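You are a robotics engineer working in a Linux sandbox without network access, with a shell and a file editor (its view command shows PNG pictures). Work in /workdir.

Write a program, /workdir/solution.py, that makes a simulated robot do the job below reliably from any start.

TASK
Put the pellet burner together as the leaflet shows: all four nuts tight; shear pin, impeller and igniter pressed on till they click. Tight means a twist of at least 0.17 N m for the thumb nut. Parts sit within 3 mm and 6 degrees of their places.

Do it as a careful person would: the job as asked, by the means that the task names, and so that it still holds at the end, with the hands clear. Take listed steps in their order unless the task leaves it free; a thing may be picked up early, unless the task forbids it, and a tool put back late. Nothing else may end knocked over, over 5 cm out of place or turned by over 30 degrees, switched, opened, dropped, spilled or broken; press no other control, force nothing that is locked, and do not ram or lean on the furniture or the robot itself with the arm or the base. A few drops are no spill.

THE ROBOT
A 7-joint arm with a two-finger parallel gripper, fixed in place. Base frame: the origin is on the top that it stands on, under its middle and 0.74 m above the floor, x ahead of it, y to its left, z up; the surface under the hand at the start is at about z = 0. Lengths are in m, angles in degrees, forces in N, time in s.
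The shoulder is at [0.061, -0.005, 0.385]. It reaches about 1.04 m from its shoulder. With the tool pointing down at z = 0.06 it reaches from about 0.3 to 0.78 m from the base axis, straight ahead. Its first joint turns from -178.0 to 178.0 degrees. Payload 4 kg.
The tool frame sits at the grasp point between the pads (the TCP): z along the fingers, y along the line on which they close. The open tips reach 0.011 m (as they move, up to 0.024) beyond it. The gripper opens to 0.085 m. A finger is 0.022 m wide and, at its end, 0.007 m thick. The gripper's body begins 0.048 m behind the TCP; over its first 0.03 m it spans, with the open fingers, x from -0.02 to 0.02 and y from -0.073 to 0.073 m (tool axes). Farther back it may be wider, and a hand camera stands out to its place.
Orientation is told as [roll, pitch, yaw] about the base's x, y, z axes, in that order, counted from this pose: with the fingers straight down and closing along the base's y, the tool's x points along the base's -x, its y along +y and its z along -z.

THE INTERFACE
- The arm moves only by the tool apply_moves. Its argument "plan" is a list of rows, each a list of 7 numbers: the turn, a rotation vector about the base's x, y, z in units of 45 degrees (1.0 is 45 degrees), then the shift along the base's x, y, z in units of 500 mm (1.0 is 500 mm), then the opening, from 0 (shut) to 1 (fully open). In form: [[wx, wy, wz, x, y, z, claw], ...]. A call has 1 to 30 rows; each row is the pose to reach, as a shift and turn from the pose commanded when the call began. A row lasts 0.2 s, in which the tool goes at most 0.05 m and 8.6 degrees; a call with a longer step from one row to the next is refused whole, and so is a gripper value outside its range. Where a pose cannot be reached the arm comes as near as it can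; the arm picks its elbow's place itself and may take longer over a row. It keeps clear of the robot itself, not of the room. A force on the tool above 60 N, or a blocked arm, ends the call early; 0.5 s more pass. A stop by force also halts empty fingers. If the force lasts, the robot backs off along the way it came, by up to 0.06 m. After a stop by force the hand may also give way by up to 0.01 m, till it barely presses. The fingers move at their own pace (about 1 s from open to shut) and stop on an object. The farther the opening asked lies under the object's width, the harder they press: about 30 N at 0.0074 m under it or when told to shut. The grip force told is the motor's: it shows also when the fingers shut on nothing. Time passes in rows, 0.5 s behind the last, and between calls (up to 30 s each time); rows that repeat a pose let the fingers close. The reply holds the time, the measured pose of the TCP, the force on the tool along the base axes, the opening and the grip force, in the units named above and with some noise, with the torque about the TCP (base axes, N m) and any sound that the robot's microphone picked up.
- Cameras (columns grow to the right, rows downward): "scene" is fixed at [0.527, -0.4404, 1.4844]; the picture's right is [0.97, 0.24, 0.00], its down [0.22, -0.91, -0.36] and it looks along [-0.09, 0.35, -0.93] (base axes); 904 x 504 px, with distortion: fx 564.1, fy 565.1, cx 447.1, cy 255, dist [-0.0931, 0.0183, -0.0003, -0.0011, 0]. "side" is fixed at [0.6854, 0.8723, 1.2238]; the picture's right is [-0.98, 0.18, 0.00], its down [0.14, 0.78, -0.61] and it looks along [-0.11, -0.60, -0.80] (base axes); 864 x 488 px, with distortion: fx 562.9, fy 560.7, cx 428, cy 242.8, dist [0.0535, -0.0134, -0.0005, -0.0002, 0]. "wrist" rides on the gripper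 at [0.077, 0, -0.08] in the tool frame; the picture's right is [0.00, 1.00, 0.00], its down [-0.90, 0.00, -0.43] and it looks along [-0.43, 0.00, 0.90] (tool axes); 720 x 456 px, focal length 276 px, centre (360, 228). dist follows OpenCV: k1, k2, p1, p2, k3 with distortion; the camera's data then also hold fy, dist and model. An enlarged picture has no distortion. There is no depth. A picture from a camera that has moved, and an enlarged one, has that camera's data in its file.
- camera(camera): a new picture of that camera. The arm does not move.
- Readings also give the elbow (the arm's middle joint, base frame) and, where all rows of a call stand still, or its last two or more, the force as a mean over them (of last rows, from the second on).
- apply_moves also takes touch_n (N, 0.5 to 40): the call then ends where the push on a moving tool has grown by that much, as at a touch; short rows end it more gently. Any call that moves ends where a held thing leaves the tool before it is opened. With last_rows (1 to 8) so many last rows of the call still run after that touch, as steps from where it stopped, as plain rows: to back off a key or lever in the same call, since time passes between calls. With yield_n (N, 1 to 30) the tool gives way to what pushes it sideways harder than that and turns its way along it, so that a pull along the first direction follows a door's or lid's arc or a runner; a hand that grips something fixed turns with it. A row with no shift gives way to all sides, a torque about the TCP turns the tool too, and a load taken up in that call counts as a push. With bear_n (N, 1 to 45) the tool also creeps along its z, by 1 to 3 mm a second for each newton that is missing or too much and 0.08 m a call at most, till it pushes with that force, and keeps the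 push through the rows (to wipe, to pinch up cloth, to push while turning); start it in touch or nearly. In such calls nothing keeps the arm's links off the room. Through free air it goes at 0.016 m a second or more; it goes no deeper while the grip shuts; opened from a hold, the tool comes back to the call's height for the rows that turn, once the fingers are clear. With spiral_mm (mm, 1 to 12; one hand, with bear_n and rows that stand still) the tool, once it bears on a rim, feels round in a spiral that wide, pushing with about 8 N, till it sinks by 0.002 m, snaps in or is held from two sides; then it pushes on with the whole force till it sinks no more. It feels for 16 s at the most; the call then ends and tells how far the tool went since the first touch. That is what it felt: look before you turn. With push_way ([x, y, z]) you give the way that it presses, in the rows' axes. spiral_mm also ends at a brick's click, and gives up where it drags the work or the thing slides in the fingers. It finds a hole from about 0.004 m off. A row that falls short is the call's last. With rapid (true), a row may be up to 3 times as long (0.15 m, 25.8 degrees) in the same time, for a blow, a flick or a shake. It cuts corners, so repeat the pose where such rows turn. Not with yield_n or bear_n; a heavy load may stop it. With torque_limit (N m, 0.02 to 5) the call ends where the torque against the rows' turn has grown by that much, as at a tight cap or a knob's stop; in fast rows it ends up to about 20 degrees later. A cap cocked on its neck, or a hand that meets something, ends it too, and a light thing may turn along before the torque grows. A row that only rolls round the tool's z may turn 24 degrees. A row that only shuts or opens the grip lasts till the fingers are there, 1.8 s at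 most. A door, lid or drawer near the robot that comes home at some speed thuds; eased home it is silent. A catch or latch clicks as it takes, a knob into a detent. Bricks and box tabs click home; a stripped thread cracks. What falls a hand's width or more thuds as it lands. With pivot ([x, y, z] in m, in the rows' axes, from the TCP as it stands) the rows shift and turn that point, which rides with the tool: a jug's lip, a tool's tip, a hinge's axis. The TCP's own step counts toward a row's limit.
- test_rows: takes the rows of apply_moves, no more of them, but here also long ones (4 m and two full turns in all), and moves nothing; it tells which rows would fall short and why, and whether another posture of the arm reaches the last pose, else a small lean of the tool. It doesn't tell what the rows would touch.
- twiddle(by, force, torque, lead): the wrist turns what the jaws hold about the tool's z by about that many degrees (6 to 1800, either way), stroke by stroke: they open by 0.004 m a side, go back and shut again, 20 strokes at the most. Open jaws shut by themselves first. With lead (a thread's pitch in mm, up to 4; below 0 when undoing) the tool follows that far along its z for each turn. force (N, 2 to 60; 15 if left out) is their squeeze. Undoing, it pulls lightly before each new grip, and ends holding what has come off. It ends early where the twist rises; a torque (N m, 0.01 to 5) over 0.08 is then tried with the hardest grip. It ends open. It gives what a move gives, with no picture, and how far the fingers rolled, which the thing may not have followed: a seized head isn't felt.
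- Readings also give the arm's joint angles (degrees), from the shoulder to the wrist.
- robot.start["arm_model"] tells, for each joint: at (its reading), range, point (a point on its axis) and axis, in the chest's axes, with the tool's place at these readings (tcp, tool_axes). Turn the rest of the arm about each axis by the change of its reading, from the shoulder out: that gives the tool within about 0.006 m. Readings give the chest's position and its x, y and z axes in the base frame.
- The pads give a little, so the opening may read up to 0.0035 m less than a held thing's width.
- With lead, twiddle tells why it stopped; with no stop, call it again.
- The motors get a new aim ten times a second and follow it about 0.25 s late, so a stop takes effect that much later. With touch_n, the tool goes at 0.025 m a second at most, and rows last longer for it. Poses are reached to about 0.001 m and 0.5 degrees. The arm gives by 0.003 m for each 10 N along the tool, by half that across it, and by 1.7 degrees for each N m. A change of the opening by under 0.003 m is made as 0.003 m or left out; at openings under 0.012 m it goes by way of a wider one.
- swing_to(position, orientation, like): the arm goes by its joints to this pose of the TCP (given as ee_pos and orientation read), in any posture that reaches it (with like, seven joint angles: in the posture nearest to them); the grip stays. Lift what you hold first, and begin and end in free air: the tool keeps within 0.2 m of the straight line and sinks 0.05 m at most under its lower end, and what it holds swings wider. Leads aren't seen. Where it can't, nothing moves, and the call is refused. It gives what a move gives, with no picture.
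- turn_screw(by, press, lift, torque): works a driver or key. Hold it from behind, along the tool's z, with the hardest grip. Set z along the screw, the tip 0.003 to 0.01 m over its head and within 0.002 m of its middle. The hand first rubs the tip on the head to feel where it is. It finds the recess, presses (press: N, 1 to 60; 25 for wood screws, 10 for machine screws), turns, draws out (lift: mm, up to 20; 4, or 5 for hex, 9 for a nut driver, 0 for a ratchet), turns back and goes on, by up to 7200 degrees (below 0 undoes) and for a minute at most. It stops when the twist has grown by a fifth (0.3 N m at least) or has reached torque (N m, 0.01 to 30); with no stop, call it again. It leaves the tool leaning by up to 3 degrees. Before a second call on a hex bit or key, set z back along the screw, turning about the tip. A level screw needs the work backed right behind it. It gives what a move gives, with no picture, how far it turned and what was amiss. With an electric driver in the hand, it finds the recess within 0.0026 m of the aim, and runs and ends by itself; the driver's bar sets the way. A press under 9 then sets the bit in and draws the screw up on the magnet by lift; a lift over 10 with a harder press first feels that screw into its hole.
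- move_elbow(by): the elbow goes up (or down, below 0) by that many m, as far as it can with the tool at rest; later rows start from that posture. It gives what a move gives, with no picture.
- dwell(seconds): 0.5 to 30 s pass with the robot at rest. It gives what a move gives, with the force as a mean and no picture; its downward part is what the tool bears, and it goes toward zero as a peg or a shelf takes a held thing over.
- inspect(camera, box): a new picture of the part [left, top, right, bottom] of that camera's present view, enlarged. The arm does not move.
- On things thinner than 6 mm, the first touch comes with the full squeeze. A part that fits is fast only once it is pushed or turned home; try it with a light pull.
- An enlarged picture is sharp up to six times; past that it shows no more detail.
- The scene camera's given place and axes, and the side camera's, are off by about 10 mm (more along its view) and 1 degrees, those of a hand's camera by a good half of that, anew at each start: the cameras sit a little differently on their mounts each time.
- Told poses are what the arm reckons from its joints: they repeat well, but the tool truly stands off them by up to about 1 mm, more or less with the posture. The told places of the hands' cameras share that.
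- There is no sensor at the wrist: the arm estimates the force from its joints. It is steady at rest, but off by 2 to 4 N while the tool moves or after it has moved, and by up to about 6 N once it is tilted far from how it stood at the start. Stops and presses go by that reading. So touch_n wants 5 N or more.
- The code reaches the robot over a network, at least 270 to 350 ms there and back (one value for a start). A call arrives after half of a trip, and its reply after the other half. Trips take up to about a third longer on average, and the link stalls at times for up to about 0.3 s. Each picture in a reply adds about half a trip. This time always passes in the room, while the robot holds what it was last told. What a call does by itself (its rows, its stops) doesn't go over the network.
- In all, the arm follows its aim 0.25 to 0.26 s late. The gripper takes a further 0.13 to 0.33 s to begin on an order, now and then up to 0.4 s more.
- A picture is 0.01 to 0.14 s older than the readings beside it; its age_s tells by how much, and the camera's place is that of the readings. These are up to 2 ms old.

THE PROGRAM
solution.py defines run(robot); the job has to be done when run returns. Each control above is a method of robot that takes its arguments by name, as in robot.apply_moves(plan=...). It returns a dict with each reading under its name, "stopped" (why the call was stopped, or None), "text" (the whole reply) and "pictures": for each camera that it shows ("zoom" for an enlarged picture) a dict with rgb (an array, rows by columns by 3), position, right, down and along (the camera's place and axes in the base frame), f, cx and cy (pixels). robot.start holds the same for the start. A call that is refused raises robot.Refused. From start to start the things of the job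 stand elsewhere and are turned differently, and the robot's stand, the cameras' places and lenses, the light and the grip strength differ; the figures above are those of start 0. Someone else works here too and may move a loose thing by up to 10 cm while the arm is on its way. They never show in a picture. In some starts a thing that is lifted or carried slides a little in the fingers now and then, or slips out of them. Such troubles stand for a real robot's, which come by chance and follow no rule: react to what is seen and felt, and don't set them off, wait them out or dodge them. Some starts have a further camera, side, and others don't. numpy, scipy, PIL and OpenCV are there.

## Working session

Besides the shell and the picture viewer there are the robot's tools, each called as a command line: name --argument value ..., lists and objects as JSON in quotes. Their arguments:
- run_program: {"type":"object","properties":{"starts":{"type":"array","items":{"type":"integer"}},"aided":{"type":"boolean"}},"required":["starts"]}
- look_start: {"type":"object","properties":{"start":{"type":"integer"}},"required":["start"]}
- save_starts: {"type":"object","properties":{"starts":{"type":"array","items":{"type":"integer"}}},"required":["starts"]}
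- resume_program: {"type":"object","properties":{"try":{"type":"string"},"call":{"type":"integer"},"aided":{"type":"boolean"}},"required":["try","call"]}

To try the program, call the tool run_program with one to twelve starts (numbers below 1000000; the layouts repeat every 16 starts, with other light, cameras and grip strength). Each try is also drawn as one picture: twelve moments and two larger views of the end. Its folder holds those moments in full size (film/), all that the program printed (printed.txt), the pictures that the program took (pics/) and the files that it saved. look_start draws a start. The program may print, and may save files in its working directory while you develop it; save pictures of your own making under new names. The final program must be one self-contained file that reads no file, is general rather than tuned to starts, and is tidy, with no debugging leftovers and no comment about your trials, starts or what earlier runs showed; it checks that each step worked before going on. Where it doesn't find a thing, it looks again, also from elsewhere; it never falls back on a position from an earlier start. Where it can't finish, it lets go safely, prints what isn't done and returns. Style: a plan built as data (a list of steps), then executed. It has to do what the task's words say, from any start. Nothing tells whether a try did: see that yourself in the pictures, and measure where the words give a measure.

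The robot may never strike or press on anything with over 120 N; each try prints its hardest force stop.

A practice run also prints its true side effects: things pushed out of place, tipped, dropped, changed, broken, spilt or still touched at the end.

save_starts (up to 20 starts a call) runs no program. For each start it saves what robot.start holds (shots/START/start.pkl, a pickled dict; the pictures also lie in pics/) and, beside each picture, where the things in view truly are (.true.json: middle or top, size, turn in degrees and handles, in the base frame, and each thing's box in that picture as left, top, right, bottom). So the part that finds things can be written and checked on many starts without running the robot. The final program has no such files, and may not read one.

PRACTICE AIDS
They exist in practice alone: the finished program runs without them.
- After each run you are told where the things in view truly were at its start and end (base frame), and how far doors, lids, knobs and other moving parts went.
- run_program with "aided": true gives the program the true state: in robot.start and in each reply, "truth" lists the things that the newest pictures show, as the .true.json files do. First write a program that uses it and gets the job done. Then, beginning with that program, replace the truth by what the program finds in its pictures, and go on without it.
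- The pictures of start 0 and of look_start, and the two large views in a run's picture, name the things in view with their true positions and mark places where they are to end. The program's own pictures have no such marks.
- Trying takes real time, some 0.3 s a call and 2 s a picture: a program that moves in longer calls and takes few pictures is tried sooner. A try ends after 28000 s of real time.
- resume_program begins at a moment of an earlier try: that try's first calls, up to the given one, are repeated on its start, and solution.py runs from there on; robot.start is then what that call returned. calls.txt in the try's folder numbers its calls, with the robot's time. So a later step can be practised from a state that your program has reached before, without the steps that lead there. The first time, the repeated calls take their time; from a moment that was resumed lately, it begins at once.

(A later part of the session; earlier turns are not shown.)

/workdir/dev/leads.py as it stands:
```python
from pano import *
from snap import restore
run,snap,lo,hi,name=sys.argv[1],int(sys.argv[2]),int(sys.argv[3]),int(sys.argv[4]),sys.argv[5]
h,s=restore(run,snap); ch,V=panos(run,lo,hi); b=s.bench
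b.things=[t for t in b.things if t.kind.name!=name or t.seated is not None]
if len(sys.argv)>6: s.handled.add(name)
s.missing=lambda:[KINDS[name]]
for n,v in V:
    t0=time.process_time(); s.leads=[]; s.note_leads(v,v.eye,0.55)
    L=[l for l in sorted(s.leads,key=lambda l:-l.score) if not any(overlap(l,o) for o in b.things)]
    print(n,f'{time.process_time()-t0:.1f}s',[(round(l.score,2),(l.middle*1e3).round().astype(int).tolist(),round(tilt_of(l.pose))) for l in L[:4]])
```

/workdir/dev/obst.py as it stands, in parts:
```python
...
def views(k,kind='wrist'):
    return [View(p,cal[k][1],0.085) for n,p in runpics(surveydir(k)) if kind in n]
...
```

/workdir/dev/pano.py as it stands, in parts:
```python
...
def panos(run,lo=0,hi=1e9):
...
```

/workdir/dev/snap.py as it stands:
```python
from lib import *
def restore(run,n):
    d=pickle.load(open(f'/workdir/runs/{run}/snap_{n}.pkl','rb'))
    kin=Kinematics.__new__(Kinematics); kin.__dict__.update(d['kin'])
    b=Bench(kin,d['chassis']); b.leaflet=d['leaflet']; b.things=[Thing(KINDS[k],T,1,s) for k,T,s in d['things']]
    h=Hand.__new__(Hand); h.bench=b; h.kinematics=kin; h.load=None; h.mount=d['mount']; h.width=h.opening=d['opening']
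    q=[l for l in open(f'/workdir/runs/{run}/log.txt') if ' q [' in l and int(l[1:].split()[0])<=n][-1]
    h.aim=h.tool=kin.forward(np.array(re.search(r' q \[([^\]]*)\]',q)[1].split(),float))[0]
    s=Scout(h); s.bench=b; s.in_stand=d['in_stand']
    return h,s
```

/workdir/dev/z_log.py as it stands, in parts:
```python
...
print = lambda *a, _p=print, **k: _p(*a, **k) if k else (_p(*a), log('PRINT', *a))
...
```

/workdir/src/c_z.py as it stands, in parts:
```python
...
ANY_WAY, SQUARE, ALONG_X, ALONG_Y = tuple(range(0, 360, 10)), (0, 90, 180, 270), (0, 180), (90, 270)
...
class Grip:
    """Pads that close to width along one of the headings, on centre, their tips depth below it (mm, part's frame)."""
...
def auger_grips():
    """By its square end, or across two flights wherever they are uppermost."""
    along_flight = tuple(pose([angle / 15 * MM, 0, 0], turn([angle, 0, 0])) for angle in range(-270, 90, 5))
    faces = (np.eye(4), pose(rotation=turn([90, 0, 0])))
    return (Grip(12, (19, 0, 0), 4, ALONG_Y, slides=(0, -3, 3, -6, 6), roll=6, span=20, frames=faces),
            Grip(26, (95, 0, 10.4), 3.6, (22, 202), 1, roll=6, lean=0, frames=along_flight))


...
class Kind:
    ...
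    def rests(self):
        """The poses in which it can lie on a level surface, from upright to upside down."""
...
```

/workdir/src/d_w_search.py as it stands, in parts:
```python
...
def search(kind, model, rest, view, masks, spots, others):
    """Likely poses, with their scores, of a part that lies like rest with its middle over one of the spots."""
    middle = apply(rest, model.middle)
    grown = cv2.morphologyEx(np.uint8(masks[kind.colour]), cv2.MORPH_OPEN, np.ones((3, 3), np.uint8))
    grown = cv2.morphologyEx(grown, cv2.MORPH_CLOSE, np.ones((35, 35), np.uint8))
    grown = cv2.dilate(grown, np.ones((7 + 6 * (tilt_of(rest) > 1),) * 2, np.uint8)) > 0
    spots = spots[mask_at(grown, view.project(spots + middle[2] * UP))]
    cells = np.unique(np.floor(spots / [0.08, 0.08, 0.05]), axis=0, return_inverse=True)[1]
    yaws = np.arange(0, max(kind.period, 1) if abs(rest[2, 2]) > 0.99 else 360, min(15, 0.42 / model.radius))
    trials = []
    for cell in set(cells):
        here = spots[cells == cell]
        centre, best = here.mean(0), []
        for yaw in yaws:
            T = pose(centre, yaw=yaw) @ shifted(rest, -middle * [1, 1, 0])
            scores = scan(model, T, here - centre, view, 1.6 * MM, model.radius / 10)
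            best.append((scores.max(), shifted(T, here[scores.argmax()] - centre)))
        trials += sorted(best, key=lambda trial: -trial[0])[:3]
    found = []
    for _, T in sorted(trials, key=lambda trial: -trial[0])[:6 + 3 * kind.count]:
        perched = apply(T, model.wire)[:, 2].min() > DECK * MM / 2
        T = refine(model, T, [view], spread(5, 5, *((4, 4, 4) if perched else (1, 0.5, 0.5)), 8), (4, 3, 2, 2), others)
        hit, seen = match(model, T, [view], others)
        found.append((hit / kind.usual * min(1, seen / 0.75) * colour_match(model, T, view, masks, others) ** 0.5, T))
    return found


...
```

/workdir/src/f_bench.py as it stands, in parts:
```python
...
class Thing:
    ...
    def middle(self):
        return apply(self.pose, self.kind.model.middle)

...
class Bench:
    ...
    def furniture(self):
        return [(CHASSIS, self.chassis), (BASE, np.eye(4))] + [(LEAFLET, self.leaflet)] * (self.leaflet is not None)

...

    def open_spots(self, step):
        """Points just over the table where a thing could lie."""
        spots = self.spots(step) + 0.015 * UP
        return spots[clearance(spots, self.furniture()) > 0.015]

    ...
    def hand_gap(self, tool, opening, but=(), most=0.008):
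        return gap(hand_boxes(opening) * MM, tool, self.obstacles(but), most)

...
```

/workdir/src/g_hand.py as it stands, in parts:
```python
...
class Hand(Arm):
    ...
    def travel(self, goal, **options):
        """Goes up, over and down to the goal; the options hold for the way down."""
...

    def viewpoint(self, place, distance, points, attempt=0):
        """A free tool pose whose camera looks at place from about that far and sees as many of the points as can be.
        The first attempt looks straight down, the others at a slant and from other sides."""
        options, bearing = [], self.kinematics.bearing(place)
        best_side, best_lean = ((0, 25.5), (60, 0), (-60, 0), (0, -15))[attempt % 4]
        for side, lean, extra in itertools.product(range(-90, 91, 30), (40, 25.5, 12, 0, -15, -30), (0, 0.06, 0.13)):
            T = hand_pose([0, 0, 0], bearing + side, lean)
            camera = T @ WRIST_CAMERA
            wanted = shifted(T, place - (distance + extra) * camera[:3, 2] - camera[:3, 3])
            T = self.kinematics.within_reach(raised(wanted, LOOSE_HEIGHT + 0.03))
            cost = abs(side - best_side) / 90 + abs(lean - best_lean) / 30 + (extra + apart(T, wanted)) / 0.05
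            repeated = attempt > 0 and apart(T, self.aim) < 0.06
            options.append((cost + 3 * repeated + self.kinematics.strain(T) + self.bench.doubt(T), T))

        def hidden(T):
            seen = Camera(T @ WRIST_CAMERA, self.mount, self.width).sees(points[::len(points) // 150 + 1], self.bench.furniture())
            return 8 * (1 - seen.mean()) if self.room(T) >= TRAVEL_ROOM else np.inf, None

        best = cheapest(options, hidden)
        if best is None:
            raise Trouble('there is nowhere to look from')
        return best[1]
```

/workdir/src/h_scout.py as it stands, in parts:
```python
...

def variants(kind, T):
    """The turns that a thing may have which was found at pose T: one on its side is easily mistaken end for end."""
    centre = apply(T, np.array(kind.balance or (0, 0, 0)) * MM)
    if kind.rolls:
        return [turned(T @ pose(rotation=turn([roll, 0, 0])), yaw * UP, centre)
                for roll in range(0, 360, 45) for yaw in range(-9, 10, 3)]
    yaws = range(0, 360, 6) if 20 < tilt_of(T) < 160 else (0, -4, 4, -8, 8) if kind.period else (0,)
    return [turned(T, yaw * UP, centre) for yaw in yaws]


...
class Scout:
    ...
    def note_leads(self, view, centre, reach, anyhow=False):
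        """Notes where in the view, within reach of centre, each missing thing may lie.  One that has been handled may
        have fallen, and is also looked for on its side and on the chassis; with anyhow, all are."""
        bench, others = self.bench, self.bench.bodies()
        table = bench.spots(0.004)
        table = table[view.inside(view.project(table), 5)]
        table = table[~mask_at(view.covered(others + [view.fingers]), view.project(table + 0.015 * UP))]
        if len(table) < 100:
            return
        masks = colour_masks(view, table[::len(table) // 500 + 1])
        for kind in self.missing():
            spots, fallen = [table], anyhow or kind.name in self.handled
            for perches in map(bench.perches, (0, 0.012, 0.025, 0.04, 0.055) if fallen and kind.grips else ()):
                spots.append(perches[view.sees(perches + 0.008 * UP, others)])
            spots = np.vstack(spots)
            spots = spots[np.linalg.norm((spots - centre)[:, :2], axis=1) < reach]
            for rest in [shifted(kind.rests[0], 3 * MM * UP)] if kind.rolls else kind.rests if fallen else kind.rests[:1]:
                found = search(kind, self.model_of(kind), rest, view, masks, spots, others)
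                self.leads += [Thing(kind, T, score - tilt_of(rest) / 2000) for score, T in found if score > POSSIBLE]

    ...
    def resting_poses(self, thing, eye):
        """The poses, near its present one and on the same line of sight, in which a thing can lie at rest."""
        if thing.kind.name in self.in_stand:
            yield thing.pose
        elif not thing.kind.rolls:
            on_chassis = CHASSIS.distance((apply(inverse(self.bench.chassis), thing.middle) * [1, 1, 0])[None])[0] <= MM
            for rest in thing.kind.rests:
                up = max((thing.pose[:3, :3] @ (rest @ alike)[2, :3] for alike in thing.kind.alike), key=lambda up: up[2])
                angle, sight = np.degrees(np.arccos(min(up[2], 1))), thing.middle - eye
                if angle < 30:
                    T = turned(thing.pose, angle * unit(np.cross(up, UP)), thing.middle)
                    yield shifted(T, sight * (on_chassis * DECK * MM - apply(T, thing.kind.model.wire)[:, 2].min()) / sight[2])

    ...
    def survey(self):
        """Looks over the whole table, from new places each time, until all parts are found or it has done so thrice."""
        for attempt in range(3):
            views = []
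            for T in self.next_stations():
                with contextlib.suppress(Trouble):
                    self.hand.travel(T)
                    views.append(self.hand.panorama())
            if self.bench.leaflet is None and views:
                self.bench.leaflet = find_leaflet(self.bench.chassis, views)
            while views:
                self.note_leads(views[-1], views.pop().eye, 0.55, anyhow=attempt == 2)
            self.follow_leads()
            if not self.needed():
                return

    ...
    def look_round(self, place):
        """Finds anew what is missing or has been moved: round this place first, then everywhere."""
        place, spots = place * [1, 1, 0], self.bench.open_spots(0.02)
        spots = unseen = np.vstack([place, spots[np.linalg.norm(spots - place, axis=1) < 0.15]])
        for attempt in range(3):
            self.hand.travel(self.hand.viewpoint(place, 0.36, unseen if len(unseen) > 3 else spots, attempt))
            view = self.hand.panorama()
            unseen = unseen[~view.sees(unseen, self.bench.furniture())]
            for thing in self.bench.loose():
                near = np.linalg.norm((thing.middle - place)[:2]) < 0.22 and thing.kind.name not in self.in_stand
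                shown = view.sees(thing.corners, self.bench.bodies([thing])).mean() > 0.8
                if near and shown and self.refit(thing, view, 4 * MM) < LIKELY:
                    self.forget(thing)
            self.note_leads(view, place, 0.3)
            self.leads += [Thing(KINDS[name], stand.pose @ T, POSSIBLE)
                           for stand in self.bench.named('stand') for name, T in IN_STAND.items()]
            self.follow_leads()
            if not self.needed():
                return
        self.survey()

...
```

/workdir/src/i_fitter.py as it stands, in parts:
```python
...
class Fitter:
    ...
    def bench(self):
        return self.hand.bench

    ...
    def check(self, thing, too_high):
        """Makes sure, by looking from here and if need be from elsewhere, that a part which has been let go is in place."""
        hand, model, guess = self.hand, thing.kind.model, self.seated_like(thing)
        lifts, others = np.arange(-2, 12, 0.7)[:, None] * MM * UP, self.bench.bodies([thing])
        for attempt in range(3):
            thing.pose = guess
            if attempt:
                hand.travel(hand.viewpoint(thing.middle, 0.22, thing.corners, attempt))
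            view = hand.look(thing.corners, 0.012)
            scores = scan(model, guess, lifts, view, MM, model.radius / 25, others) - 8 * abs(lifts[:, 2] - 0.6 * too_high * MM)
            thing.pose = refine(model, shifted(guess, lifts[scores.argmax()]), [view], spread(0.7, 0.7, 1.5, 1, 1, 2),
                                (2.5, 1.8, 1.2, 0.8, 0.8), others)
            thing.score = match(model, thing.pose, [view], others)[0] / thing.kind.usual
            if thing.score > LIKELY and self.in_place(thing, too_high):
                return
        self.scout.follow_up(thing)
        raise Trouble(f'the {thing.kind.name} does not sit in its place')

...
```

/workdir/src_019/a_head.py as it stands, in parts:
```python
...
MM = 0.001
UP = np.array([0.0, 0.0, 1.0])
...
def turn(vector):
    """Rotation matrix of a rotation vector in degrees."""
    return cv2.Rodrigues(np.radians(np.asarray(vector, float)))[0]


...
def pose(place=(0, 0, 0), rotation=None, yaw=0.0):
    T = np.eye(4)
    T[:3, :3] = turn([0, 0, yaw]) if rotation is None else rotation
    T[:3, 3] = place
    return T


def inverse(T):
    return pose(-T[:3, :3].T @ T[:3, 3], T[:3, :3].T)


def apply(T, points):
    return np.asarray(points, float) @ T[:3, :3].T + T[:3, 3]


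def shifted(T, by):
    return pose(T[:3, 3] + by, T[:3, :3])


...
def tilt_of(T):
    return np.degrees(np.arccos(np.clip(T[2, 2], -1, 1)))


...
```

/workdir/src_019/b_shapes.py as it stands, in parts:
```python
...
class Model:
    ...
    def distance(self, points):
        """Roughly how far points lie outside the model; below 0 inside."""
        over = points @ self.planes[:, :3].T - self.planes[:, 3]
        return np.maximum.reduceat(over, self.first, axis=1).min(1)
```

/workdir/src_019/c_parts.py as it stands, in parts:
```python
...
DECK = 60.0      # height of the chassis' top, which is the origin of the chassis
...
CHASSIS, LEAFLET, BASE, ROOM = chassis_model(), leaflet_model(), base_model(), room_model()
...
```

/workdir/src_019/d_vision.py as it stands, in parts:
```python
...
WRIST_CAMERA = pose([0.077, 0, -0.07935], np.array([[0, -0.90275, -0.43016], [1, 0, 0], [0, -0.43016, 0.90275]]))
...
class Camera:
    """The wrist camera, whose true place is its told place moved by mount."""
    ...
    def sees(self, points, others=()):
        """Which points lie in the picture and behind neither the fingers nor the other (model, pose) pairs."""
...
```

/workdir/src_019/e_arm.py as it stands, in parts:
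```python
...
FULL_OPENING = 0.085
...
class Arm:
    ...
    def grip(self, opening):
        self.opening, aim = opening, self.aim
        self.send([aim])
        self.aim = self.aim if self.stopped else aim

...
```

```bash
cd /workdir; cat src/d_vision.py
```

```text
# ---------------------------------------------------------------- pictures and fitting

WRIST_CAMERA = pose([0.077, 0, -0.07935], np.array([[0, -0.90275, -0.43016], [1, 0, 0], [0, -0.43016, 0.90275]]))
WRIST_F, WRIST_SIZE = 276.1, np.array([720.0, 456.0])


class Camera:
    """The wrist camera, whose true place is its told place moved by mount."""

    def __init__(self, told, mount, opening, f=WRIST_F, centre=WRIST_SIZE / 2, size=WRIST_SIZE):
        self.told, self.tool = told, told @ inverse(WRIST_CAMERA)
        self.f, self.centre, self.size = f, centre, size
        self.fingers = (finger_model(round(opening, 3)), self.tool)
        self.set_mount(mount)

    def set_mount(self, mount):
        self.camera = self.told @ mount
        self.eye = self.camera[:3, 3]

    def local(self, points):
        return (points - self.eye) @ self.camera[:3, :3]

    def project(self, points):
        q = self.local(points)
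        return q[..., :2] / np.maximum(q[..., 2:], 1e-3) * self.f + self.centre

    def pixel(self, point):
        """The size of a pixel at this point."""
        return max(self.local(point)[2], 0.02) / self.f

    def inside(self, uv, margin=2):
        return np.all((uv > margin) & (uv < self.size - margin), axis=-1)

    def on_level(self, uv, z):
        rays = np.c_[(uv - self.centre) / self.f, np.ones(len(uv))] @ self.camera[:3, :3].T
        return self.eye + rays * ((z - self.eye[2]) / np.minimum(rays[:, 2:], -1e-3))

    def sees(self, points, others=()):
        """Which points lie in the picture and behind neither the fingers nor the other (model, pose) pairs."""
        seen = self.inside(self.project(points))
        for (model, T), grow in [(self.fingers, 1 * MM)] + [(other, -0.25 * MM) for other in others]:
            back = inverse(T)
            eye, local = apply(back, self.eye), apply(back, points)
            ways = unit(local - eye)
            near = seen & (np.linalg.norm(np.cross(ways, model.middle - eye), axis=1) < model.radius + 2 * MM)
            if near.any():
                seen[near] = ~model.hides(eye, local[near], grow)
        return seen


class View(Camera):
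    """A wrist picture."""

    def __init__(self, picture, mount, opening):
        axes = np.stack([picture['right'], picture['down'], picture['along']], 1)
        self.rgb = np.asarray(picture['rgb'])
        super().__init__(pose(picture['position'], Rotation.from_matrix(axes).as_matrix()), mount, opening, picture['f'],
                         np.array([picture['cx'], picture['cy']]), np.array(self.rgb.shape[1::-1]))
        self.fields = {}

    def log(self):
        return cv2.GaussianBlur(np.log(self.rgb.astype(np.float32) + 20), (0, 0), 0.7)

    def slope(self, axis):
        return cv2.Sobel(self.log, cv2.CV_32F, 1 - axis, axis, scale=0.125)

    def grain(self):
        return float(np.median(np.linalg.norm(self.slope(0)[::3, ::3], axis=2))) + 0.002

    def directions(self):
        """At each pixel: the edge's direction as a doubled-angle vector, and how clear the edge is."""
        gx, gy = self.slope(0), self.slope(1)
        xx, yy, xy = (gx * gx).sum(2), (gy * gy).sum(2), (gx * gy).sum(2)
        return np.dstack([xx - yy, 2 * xy, xx + yy]) / (xx + yy + (3 * self.grain) ** 2)[..., None]

    def covered(self, things, margin=2):
        """A mask of the pixels that the (model, pose) pairs cover."""
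        mask = np.zeros(self.rgb.shape[:2], np.uint8)
        for model, T in things:
            for solid in model.solids:
                corners = apply(T, solid.corners)
                if self.local(corners)[:, 2].max() > 0.02:
                    uv = np.clip(self.project(corners), -20000, 20000)
                    cv2.fillConvexPoly(mask, cv2.convexHull(np.int32(uv)), 1)
        return cv2.dilate(mask, np.ones((2 * margin + 1,) * 2, np.uint8)) > 0

    def field(self, blur):
        """The edges' directions, blurred over that many pixels and without those of the fingers."""
        blur = round(1.2 ** round(np.log(max(blur, 0.6)) / np.log(1.2)), 2)
        if blur not in self.fields:
            blurred = cv2.GaussianBlur(self.directions, (0, 0), blur)
            self.fields[blur] = blurred[..., :2] / (0.6 * blurred[..., 2:] + 0.4) * ~self.covered([self.fingers])[..., None]
        return self.fields[blur]


def sample(image, u, v):
    return cv2.remap(image, np.float32(u - 0.5), np.float32(v - 0.5), cv2.INTER_LINEAR)


def outline(model, T, view, gap, others=None):
    """Points (in the model's frame) every gap along the edges that the view shows, and the edges' normals in the
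    picture.  With others None, only the model itself may hide them."""
    eye, e = apply(inverse(T), view.eye), model.edges
    first, second = (((eye - e[:, :3]) * e[:, k:k + 3]).sum(1) > 0 for k in (6, 9))
    e = e[np.where(e[:, 12] > 0, first != second, first | second)]
    along = e[:, 3:6] - e[:, :3]
    length = np.linalg.norm(np.cross(along, unit(eye - e[:, :3])), axis=1) + 1e-9
    ends = np.cumsum(length)
    marks = np.arange(gap / 2, ends[-1], gap)
    index = np.searchsorted(ends, marks)
    points = e[index, 3:6] - along[index] * ((ends[index] - marks) / length[index])[:, None]
    keep = ~model.hides(eye, points)
    if others is not None:
        keep &= view.sees(apply(T, points), others)
    points, along = points[keep], unit(along[index][keep])
    way = unit(view.project(apply(T, points + 1e-4 * along)) - view.project(apply(T, points)))
    return points, np.c_[-way[:, 1], way[:, 0]]


def doubled(normals):
    return np.c_[normals[:, 0] ** 2 - normals[:, 1] ** 2, 2 * normals[:, 0] * normals[:, 1]]


def scan(model, T, shifts, view, blur, gap, others=None):
    """How well the model's edges match the picture at pose T moved by each of the shifts (1 is perfect)."""
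    points, normals = outline(model, T, view, gap, others)
    if len(points) < 5:
        return np.zeros(len(shifts))
    q = np.float32(view.local(apply(T, points)))
    directions = view.field(blur / view.pixel(apply(T, model.middle)))
    wanted, scores = np.float32(doubled(normals) - doubled(normals).mean(0)).ravel(), []
    for part in np.array_split(np.float32(shifts @ view.camera[:3, :3]), len(shifts) // 2000 + 1):
        scale = view.f / np.maximum(q[:, 2] + part[:, 2:], 1e-3)
        u, v = ((q[:, k] + part[:, k:k + 1]) * scale + view.centre[k] for k in (0, 1))
        scores.append(sample(directions, u, v).reshape(len(part), -1) @ wanted / len(points))
    return np.concatenate(scores)


def grid(*spans, step):
    """All points within plus or minus the spans."""
    axes = [np.arange(-int(span / step), int(span / step) + 1) * step for span in spans]
    return np.stack(np.meshgrid(*axes, indexing='ij'), -1).reshape(-1, len(spans))


def find_edges(view, uv, normals, reach):
    """Offset along each normal to the likeliest edge within reach pixels, and how clear that edge is."""
    steps = np.arange(-np.ceil(reach) - 1, np.ceil(reach) + 1.1, 0.5)
    across = np.c_[normals[:, 1], -normals[:, 0]]
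    spots = uv[:, None] + normals[:, None] * steps[:, None]
    profile = sum(sample(view.log, *np.moveaxis(spots + k * across[:, None], 2, 0)) for k in (-1.5, 0, 1.5)) / 3
    slope = np.linalg.norm(profile[:, 2:] - profile[:, :-2], axis=2)
    before, here, after, steps = slope[:, :-2], slope[:, 1:-1], slope[:, 2:], steps[2:-2]
    merit = np.where((here >= before) & (here > after), np.sqrt(here) * np.exp(-1.4 * (steps / reach) ** 2), 0)
    best = (np.arange(len(uv)), merit.argmax(1))
    bend = np.minimum(before[best] - 2 * here[best] + after[best], -1e-9)
    clear = np.clip((here[best] - 1.5 * view.grain) / (8 * view.grain), 0, 1) * (merit[best] > 0)
    return steps[best[1]] + np.clip(0.25 * (before[best] - after[best]) / bend, -0.5, 0.5), clear


def edge_misses(model, T, view, reach, others):
    """Edge points, the normals of their planes of sight, how far beside them the picture's edges lie, weights."""
    pixel = view.pixel(apply(T, model.middle))
    gap = max(3 * pixel, model.radius / 60)
    points, normals = outline(model, T, view, gap, others)
    if len(points) == 0:
        return np.zeros((0, 3)), np.zeros((0, 3)), np.zeros(0), np.zeros(0)
    points = apply(T, points)
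    uv, depth = view.project(points), view.local(points)[:, 2]
    offset, clear = find_edges(view, uv, normals, max(reach / pixel, 1.8))
    lateral = np.c_[normals, -((uv - view.centre) / view.f * normals).sum(1)] @ view.camera[:3, :3].T
    noise = 0.15 * MM + 0.2 * depth / view.f
    return points, lateral, offset * depth / view.f, clear * gap / (5 * MM) / noise ** 2


def robust_solve(J, miss, weight, scale, stiffness, strain):
    """Least squares that disregards misses well beyond scale, with a spring on each unknown."""
    step = np.zeros(J.shape[1])
    for soft in (4, 2, 1, 1, 1):
        w = weight / (1 + ((miss - J @ step) / (soft * scale)) ** 2) ** 2
        step = np.linalg.solve(J.T @ (J * w[:, None]) + np.diag(stiffness), J.T @ (w * miss) - stiffness * strain)
    return step


def spread(x, y, z, roll, pitch, yaw):
    """How far a fit may stray from its first guess: mm along and degrees about three axes."""
    return np.r_[np.array([x, y, z]) * MM, np.radians([roll, pitch, yaw])]


def refine(model, T, views, stray, reaches, others=(), axes=np.eye(3), guess=None, pivot=None):
    """Moves pose T until the model's edges lie on those of the views; stray tells how far from guess, in axes."""
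    guess = T if guess is None else guess
    pivot = model.middle if pivot is None else pivot
    for reach in reaches:
        found = [edge_misses(model, T, view, reach * MM, others) for view in views]
        points, lateral, miss, weight = (np.concatenate(column) for column in zip(*found))
        centre = apply(T, pivot)
        J = np.hstack([lateral @ axes, np.cross(points - centre, lateral) @ axes])
        strain = np.r_[(centre - apply(guess, pivot)) @ axes, np.radians(turn_of(T @ inverse(guess))) @ axes]
        scale = max(0.4 * reach * MM, 0.7 * min(view.pixel(centre) for view in views))
        step = robust_solve(J, miss, weight, scale, 1 / stray ** 2, strain)
        T = shifted(turned(T, np.degrees(axes @ step[3:]), centre), axes @ step[:3])
    return T


def match(model, T, views, others=()):
    """The share of the model's visible edges that the views bear out, and the share of them that is visible."""
    hits, seen, whole = 0.0, 0, 0
    for view in views:
        pixel = view.pixel(apply(T, model.middle))
        gap = max(2 * pixel, model.radius / 60)
        points, normals = outline(model, T, view, gap)
        shown = view.sees(apply(T, points), others)
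        whole += len(points)
        if shown.any():
            uv, normals = view.project(apply(T, points[shown])), normals[shown]
            slack = max(0.35 * MM / pixel, 0.9)
            offset, clear = find_edges(view, uv, normals, 2.5 * slack)
            uv = uv + normals * offset[:, None]
            facing = (unit(sample(view.field(0.8), uv[:, :1], uv[:, 1:])[:, 0]) * doubled(normals)).sum(1)
            hits += (np.minimum(2 * clear, 1) * (facing > 0.75) * np.exp(-0.5 * (offset / slack) ** 2)).sum()
            seen += shown.sum()
    return hits / max(seen, 1), seen / max(whole, 1)


def fit_chassis(view, guess, reach):
    """The chassis' pose in one view whose camera may be off, within about reach of the guess."""
    shifts = grid(reach, reach, reach, step=reach / 7)
    best = shifts[scan(CHASSIS, guess, shifts, view, reach / 10, 8 * MM, ()).argmax()]
    return refine(CHASSIS, shifted(guess, best), [view], spread(10, 10, 10, 1.5, 1.5, 2), (6, 5, 4, 3, 2, 1.5, 1, 1))


def find_chassis(view):
    """The likeliest pose of the chassis in a view from high above, and how well it matches."""
    below = view.on_level(view.centre[None], DECK * MM)[0]
    shifts = grid(0.6, 0.6, 0, step=0.01)
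    shifts = shifts[view.inside(view.project(below + shifts), 20)]
    trials = []
    for yaw in range(0, 360, 3):
        scores = scan(CHASSIS, pose(below, yaw=yaw), shifts, view, 5 * MM, 22 * MM)
        trials.append((scores.max(), pose(below + shifts[scores.argmax()], yaw=yaw)))
    trials.sort(key=lambda trial: -trial[0])
    places = [T @ pose(yaw=half) for _, T in trials[:12] for half in (0, 180)]
    fits = [refine(CHASSIS, T, [view], spread(20, 20, 15, 0.7, 0.7, 5), (14, 10, 7, 5, 3, 3)) for T in places]
    return max(((T, np.prod(np.power(match(CHASSIS, T, [view]), [1, 0.3]))) for T in fits), key=lambda fit: fit[1])


def calibrate(views, fits):
    """The level chassis' pose and the camera's offset from its told place that explain the chassis' fits best."""
    marks = grid(0.16, 0.08, 0, step=0.04)
    shown = [view.inside(view.project(apply(T, marks))) for view, T in zip(views, fits)]
    seen = [view.local(apply(T, marks[keep])) for view, T, keep in zip(views, fits, shown)]

    def unpack(x):
        return pose([x[0], x[1], DECK * MM], yaw=x[2]), pose(x[3:6], turn(x[6:9]))

    def misses(x):
        chassis, mount = unpack(x)
        rows = [x[3:6] / 0.02, x[6:9] / 2]
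        for view, keep, q in zip(views, shown, seen):
            p = apply(inverse(view.told @ mount) @ chassis, marks[keep])
            rows.append(((p[:, :2] / p[:, 2:] - q[:, :2] / q[:, 2:]) / 0.004).ravel())
        return np.concatenate(rows)

    return unpack(least_squares(misses, np.r_[fits[0][:2, 3], yaw_of(fits[0]), np.zeros(6)], x_scale='jac',
                                loss='soft_l1', f_scale=0.5).x)
```

```bash
cd /workdir/dev; cat pano.py; cat > t41.py <<'E'
from pano import *
from snap import restore
run='022_start41'
h,s=restore(run,1036); b=s.bench
ch,V=panos(run,885,912)
print([n for n,v in V])
ims=[]
for n,v in V[:3]: ims.append(cv2.resize((255*(v.rgb/255.)**0.75).astype(np.uint8),None,fx=0.5,fy=0.5,interpolation=cv2.INTER_AREA))
cv2.imwrite('/tmp/a.png',np.vstack(ims)[:,:,::-1])
E
python t41.py
```

```text
import sys; sys.path.insert(0,'/workdir/dev')
from joint import *
def panos(run,lo=0,hi=1e9):
    mount,ch=runmount(run); pm=picmap(run); out=[]; ks=sorted(pm); i=0
    while i+3<len(ks):
        if ks[i+3]==ks[i]+3 and lo<=ks[i]<=hi:
            P=[loadpic(pm[k]) for k in ks[i:i+4]]
            if all(abs(p['f']-2*WRIST_F)<2 for p in P):
                out.append((ks[i],View({**P[0],'rgb':np.vstack([np.hstack([P[0]['rgb'],P[1]['rgb']]),np.hstack([P[2]['rgb'],P[3]['rgb']])])},mount,0.085))); i+=4; continue
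        i+=1
    return ch,out
if __name__=='__main__':
    ch,V=panos('019_start17'); K=KINDS['nut']; b=Bench(None,ch); ims=[]
    for c in ([0.148,-0.398],[0.212,-0.468],[0.257,-0.626],[0.345,-0.613]):
        row=[]
        for n,v in V:
            p=np.r_[c,0.012]
            if not v.sees(p[None],b.furniture())[0] or np.linalg.norm((p-v.eye)[:2])>0.55: continue
            tab=apply(b.table,grid(.6,.4,0,step=.03)); tab=tab[v.inside(v.project(tab),5)]
            masks=colour_masks(v,tab); f=search(K,K.model,K.rests[0],v,masks,p*[1,1,0]+grid(.02,.02,0,step=.004),b.furniture())
            row.append((n,round(max([s for s,T in f],default=0),2)))
        print(c,row)
    print([(n,v.eye.round(2)) for n,v in V])
    mont([cv2.resize(v.rgb,None,fx=.45,fy=.45,interpolation=cv2.INTER_AREA) for n,v in V[:6]],2,'/tmp/m.png',1,1)
[890, 899, 908]
```

View /tmp/a.png

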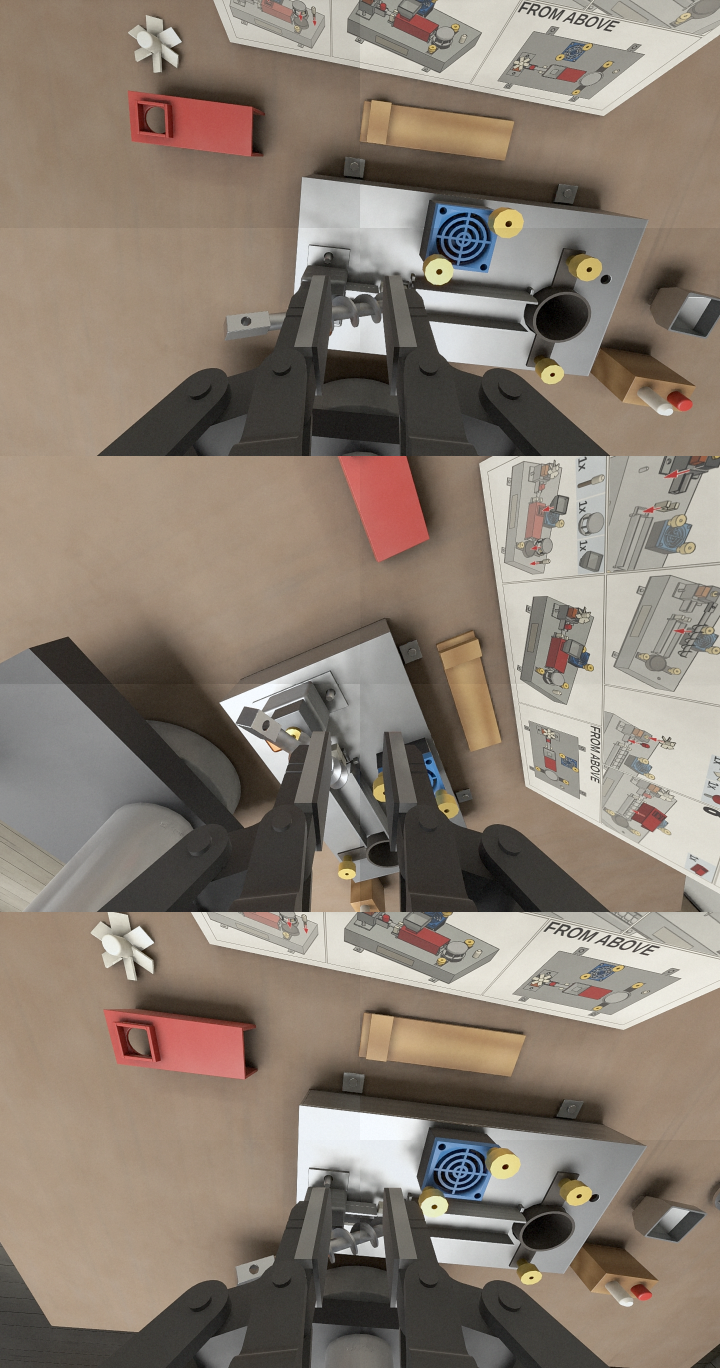

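```bash
cd /workdir/dev; sed -i 's/def panos(run,lo=0,hi=1e9):/def widths(run):\n    return {int(l[1:].split()[0]):float(re.search(r" w (\\S+)",l)[1])*1e-3 for l in open(f"\/workdir\/runs\/{run}\/log.txt") if " q [" in l}\ndef width_at(W,k): return W[max(n for n in W if n<=k)]\ndef panos(run,lo=0,hi=1e9):\n    W=widths(run)/; s/,mount,0.085)))/,mount,width_at(W,ks[i]))))/' pano.py; python leads.py 022_start41 1036 885 1036 auger h; sed -n '/def runmount/,/^def [a-z]*(/p;/def picmap/,+6p' joint.py | head -30
```

```text
890 2.0s []
899 1.9s []
908 1.9s [(np.float64(0.38), [332, -27, 98], 12), (np.float64(0.35), [315, -34, 83], 10), (np.float64(0.32), [324, -33, 93], 6)]
918 1.6s []
924 2.5s [(np.float64(0.37), [407, 20, 17], 0)]
930 1.5s []
936 1.4s []
942 1.6s []
956 2.0s []
964 2.7s [(np.float64(0.32), [308, -172, 106], 7)]
970 2.1s []
976 1.2s []
982 2.0s []
1005 1.2s []
1011 2.2s []
1017 2.2s []
1024 1.9s [(np.float64(0.38), [394, -2, 86], 5), (np.float64(0.37), [392, 13, 75], 3)]
1030 1.4s []
def picmap(run):
    calls=[l.split() for l in open(f'/workdir/runs/{run}/calls.txt')]
    pc=[int(c[0]) for c in calls if len(c)>3 and c[3] in('inspect','camera')]
    pics=[p for p in sorted(glob.glob(f'/workdir/runs/{run}/pics/*.png'),key=lambda p:int(os.path.basename(p).split('_')[0])) if not os.path.basename(p).startswith('000')]
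    return dict(zip(pc,pics))
def parse_pose(s):
    x,y,z,r,yaw=re.search(r'\((\S+) (\S+) (\S+) \| \[(.*?)\] (\S+)\)',s).groups()
```

```bash
cd /workdir; for f in z_mix z_nonuts z_short z_small; do echo "## $f"; cat dev/$f.py; done; grep -h -B3 -A1 "left the tool" runs/019_*/log.txt runs/02[02]_*/log.txt | grep -v PRINT | cut -c1-150 | grep -E "STOP|gauge" | cut -c1-110
```

```text
## z_mix
def _plan_for(k):
    if k in (1, 4): return [s for s in PLAN if s.part in ('fan', 'pot', 'guard', 'nut')]
    return [s for s in PLAN if s.part in ('bearing', 'motor', 'auger', 'pin', 'impeller')]
## z_nonuts
PLAN[3:7] = []
## z_short
PLAN = [s for s in PLAN if s.part not in ('nut', 'fan', 'guard')]
## z_small
def run(robot):
    arm = Arm(robot)
    k = arm.kinematics
    T = hand_pose([0.36, -0.05, 0.2], -10)
    arm.call('swing_to', position=[float(v) for v in T[:3, 3]],
             orientation=[float(v) for v in Rotation.from_matrix(T[:3, :3] @ FINGERS_DOWN).as_euler('xyz', degrees=True)],
             like=[float(v) for v in k.solve(T)])
    cmd = T[:3, 3].copy()
    def mv(d, n=1, rest=0, g=1.0, **kw):
        nonlocal cmd
        d = np.array(d) * MM
        rows = [[0, 0, 0, *map(float, d * (i + 1) / n / 0.5), g] for i in range(n)]
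        t = arm.reply['t']
        arm.call('apply_moves', plan=rows + rows[-1:] * rest, **kw)
        cmd = cmd + d
        print(d / MM, n, rest, kw, 'err', ((arm.tool[:3, 3] - cmd) / MM).round(1), turn_of(arm.tool @ inverse(T)).round(1), arm.force.round(1), round(arm.reply['t'] - t, 1), arm.width)
    mv([0, 0, 0]); mv([0, 0, 0]); mv([0.5, 0, 0]); mv([0.5, 0, 0]); mv([-0.5, 0, 0]); mv([0, 1, 0]); mv([0, -1, 0]); mv([0, -0.3, 0]); mv([0, 0, 0], rest=3)
    mv([0, 0, -5], 2); mv([0, 0, -5], 2); mv([0, 0, -10], 4, touch_n=6); mv([0, 0, 20], 1); mv([0, 0, -20], 8, touch_n=6); mv([0, 0, 20], 1);  mv([0, 0, -20], 2); mv([0, 0, 20], 1)
    mv([40, 0, 0]); mv([-40, 0, 0]); mv([0, 40, 0]); mv([0, -40, 0]); mv([0, 0, -10], 4, touch_n=6); mv([0, 0, -10], 4, touch_n=6)
    mv([0, 0, 0], g=0.5); mv([0, 0, 0], g=0.0); mv([0, 0, 20], 4, g=0.3); mv([0, 0, 0], g=0.3)
    print(arm.reply['text'])
    print(arm.call('move_elbow', by=0.3)['text'])
    print(robot.test_rows(plan=[[0, 0, 0, -0.3, 0, -0.2, 1]]))
[325 597s]    . apply_moves 1 {'touch_n': 9.0} p [365.2  69.4 137.4] F [-1. -0.  3.] Mz 0.11 w 49.2 g 0 q [ 22
[832 1614s] gauge d[ 1.65  0.52 -0.1 ] r[-0.11  1.11  1.14] m [0.68 0.77] vs-truth [1.54 0.49 0.91] yaw -0 til
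[834 1618s]    . swing_to   p [ 469.8 -513.9  206.4] F [2. 1. 1.] Mz 0.18 w 0.0 g 28 q [-50  61   0  43   4  7
[103 207s] gauge d[-0.01  0.16  0.18] r[ 0.26 -0.01 -0.05] m [0.87 0.94]  
[105 213s]    . swing_to   p [521.4  11.6 156.4] F [ 0. -0. -1.] Mz 0.06 w 38.4 g 1 q [  2  39   0 102   0  39
[577 1194s]    . apply_moves 11 {'touch_n': 16.0} p [251.7 -80.8  63.3] F [ 0.  0. -1.] Mz 0.12 w 0.0 g 21 q [
[987 1848s]    . apply_moves 11 {'touch_n': 16.0} p [ 375.  -480.3   77.9] F [ 2.  0. -2.] Mz -0.25 w 32.5 g 1
[872 1715s] gauge d[-0.92  0.39  0.56] r[ 0.08 -0.22  0.11] m [0.86 0.71]  
[874 1719s]    . swing_to   p [243.7 210.5 202.5] F [ 0. -0. -3.] Mz -0.01 w 0.0 g 36 q [ 48  27  -1 119   1  
[884 1717s]    . swing_to   p [309.3  86.1 205.3] F [-3. -1. -0.] Mz -0.32 w 0.0 g 28 q [ 10  20   8 131 -24  
[44 104s]    . apply_moves 11 {'touch_n': 16.0} p [755.4 486.7  65.1] F [-1.  0.  0.] Mz -0.26 w 46.8 g 1 q [3
[126 265s] gauge d[ 0.03  0.06 -0.  ] r[0.02 0.28 0.43] m [0.74 0.77]  
[128 269s]    . swing_to   p [441.7 416.1 167.7] F [-0. -1. -0.] Mz 0.02 w 0.0 g 25 q [47 48 -1 79  1 53  0] S
[75 149s] gauge d[-0.12  0.07  0.25] r[-0.24  0.12 -0.33] m [0.82 0.76]  
[76 151s]    . apply_moves 2  p [ 354.3 -493.4  171.8] F [-0. -0. -0.] Mz -0.11 w 33.3 g 1 q [-59  49   1  76 
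[481 905s]    . apply_moves 11 {'touch_n': 16.0} p [ 404.8 -660.1   79.9] F [-1. -2. -3.] Mz -0.15 w 0.0 g 28 
[910 1742s] gauge d[0.43 0.17 0.32] r[-0.28  0.16  0.  ] m [0.68 0.92]  
[912 1746s]    . swing_to   p [298.6 -22.3 156.9] F [-1.  0. -4.] Mz -0.03 w 11.5 g 1 q [ -4  28   0 132   1  
```

```bash
cd /workdir; rm -rf src_022; cp -r src src_022; dev/ed.sh <<'E'
sub('src/c_z.py', """    return (Grip(12, (19, 0, 0), 4, ALONG_Y, slides=(0, -3, 3, -6, 6), roll=6, span=20, frames=faces),""",
 """    return (Grip(12, (19, 0, 0), 4, ALONG_Y, 3, slides=(0, -3, 3, -6, 6), roll=6, lean=8, span=20, frames=faces),""")
sub('src/c_z.py', """    \"\"\"By its square end, or across two flights wherever they are uppermost.\"\"\"""",
 """    \"\"\"By its square end, where it is apt to droop, or across two flights wherever they are uppermost.\"\"\"""")
sub('src/f_bench.py', """        \"\"\"Points just over the table where a thing could lie.\"\"\"
        spots = self.spots(step) + 0.015 * UP
""", """        \"\"\"Points just over the table or the chassis where a thing could lie.\"\"\"
        spots = self.spots(step) + 0.015 * UP
        spots[self.over_chassis(spots)] += (DECK + 25) * MM * UP
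""")
sub('src/f_bench.py', """    def open_spots(self, step):""", """    def over_chassis(self, points):
        return CHASSIS.distance(apply(inverse(self.chassis), points) * [1, 1, 0]) <= MM

    def open_spots(self, step):""")
sub('src/h_scout.py', """            on_chassis = CHASSIS.distance((apply(inverse(self.bench.chassis), thing.middle) * [1, 1, 0])[None])[0] <= MM
""", """            ground = self.bench.over_chassis(thing.middle[None])[0] * DECK * MM
""")
sub('src/h_scout.py', "sight * (on_chassis * DECK * MM - apply(", "sight * (ground - apply(")
sub('src/g_hand.py', """    def viewpoint(self, place, distance, points, attempt=0):""", """    def go_to_look(self, T):
        \"\"\"Goes there and opens the empty fingers, so that they hide little.\"\"\"
        self.travel(T)
        if self.opening < FULL_OPENING - MM and self.bench.hand_gap(self.aim, FULL_OPENING) > 5 * MM and not self.load:
            self.grip(FULL_OPENING)

    def viewpoint(self, place, distance, points, attempt=0):""")
sub('src/g_hand.py', """            seen = Camera(T @ WRIST_CAMERA, self.mount, self.width).sees(points[::len(points) // 150 + 1], self.bench.furniture())
""", """            camera = Camera(T @ WRIST_CAMERA, self.mount, FULL_OPENING)
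            seen = camera.sees(points[::len(points) // 150 + 1], self.bench.furniture())
""")
sub('src/i_fitter.py', "hand.travel(hand.viewpoint(", "hand.go_to_look(hand.viewpoint(")
sub('src/h_scout.py', """                    self.hand.travel(T)
                    views.append""", """                    self.hand.go_to_look(T)
                    views.append""")
sub('src/h_scout.py', "self.hand.travel(self.hand.viewpoint(place, 0.36,", "self.hand.go_to_look(self.hand.viewpoint(place, 0.36,")
sub('src/h_scout.py', """            for rest in [shifted(kind.rests[0], 3 * MM * UP)] if kind.rolls else kind.rests if fallen else kind.rests[:1]:
""", """            for rest in ways_to_lie(kind) if fallen else ways_to_lie(kind)[:1]:
""")
sub('src/h_scout.py', """def variants(kind, T):""", """def ways_to_lie(kind):
    \"\"\"The poses in which a thing is looked for, the usual one first.\"\"\"
    if not kind.rolls:
        return kind.rests
    slopes = [pose(rotation=turn([0, pitch, 0])) for pitch in (0, 12, -12, 24, -24, 36, -36)]
    return [shifted(T, (3 * MM - apply(T, kind.model.wire)[:, 2].min()) * UP) for T in slopes]


def variants(kind, T):""")
sub('src/d_w_search.py', """        perched = apply(T, model.wire)[:, 2].min() > DECK * MM / 2
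""", """        perched = apply(T, model.wire)[:, 2].min() > DECK * MM / 2 or (kind.rolls and tilt_of(rest) > 1)
""")
E
cd dev; python leads.py 022_start41 1036 885 1036 auger h | sed 's/np.float64//g'
```

```text
890 9.7s [((1.08), [347, -202, 166], 36), ((0.71), [342, -218, 164], 36), ((0.59), [322, -245, 126], 36), ((0.5), [335, -246, 144], 36)]
899 8.7s [((0.79), [496, -147, 63], 37), ((0.58), [321, -55, 171], 35), ((0.57), [82, 209, 64], 38), ((0.46), [493, -136, 71], 36)]
908 9.3s [((0.56), [306, -103, 128], 38), ((0.54), [312, -121, 148], 36), ((0.45), [351, -65, 169], 38), ((0.43), [315, -93, 138], 39)]
918 9.6s [((0.46), [288, -722, 27], 26), ((0.45), [286, -720, 30], 26), ((0.43), [205, -720, 30], 26), ((0.42), [494, -97, 52], 25)]
924 13.0s [((0.46), [731, -269, 47], 34), ((0.37), [411, 9, 71], 36), ((0.37), [407, 20, 17], 0), ((0.36), [357, -702, 41], 22)]
930 7.7s [((0.53), [536, 558, 31], 27), ((0.46), [415, 560, 27], 26), ((0.42), [542, 541, 66], 46), ((0.39), [391, 559, 28], 16)]
936 7.7s [((0.6), [366, 64, 124], 39), ((0.49), [368, 63, 141], 37), ((0.48), [273, 564, 26], 19), ((0.47), [266, 559, 38], 18)]
942 7.2s [((0.55), [491, 148, 51], 25), ((0.52), [498, 103, 45], 23), ((0.48), [491, 146, 51], 24), ((0.45), [183, 141, 64], 34)]
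956 11.3s [((0.48), [92, -714, 55], 33), ((0.47), [353, -725, 26], 22), ((0.45), [4, -719, 42], 25), ((0.45), [268, -723, 31], 29)]
964 14.4s [((0.37), [507, 129, 65], 36), ((0.34), [294, -112, 125], 20), ((0.32), [308, -172, 106], 7), ((0.29), [276, -133, 162], 36)]
970 9.9s [((0.81), [89, 227, 66], 38), ((0.66), [331, -417, 65], 38), ((0.52), [83, -132, 65], 37), ((0.5), [213, 497, 64], 34)]
976 7.9s [((0.37), [738, 447, 51], 23), ((0.37), [735, 230, 33], 11), ((0.34), [726, 234, 46], 23)]
982 10.3s [((0.53), [480, -138, 65], 35), ((0.5), [305, -171, 111], 26), ((0.49), [278, -116, 121], 35), ((0.47), [303, -148, 123], 26)]
1005 4.8s [((0.45), [46, -720, 26], 29), ((0.41), [-38, -720, 26], 31), ((0.4), [-1, -708, 47], 37), ((0.39), [-43, -721, 26], 16)]
1011 13.0s [((0.45), [735, -268, 27], 13), ((0.44), [106, -707, 50], 31), ((0.43), [732, -357, 31], 13), ((0.42), [174, -716, 35], 12)]
1017 11.7s [((0.55), [216, -705, 53], 35), ((0.54), [165, -698, 65], 37), ((0.53), [272, -702, 56], 35), ((0.51), [105, -702, 57], 37)]
1024 9.1s [((0.54), [738, 234, 35], 10), ((0.5), [737, 260, 36], 14), ((0.49), [730, 262, 51], 23), ((0.45), [389, 9, 119], 43)]
1030 8.0s [((0.58), [110, 108, 51], 30), ((0.38), [731, 314, 34], 12), ((0.38), [120, 559, 48], 24), ((0.37), [735, 387, 28], 10)]
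```

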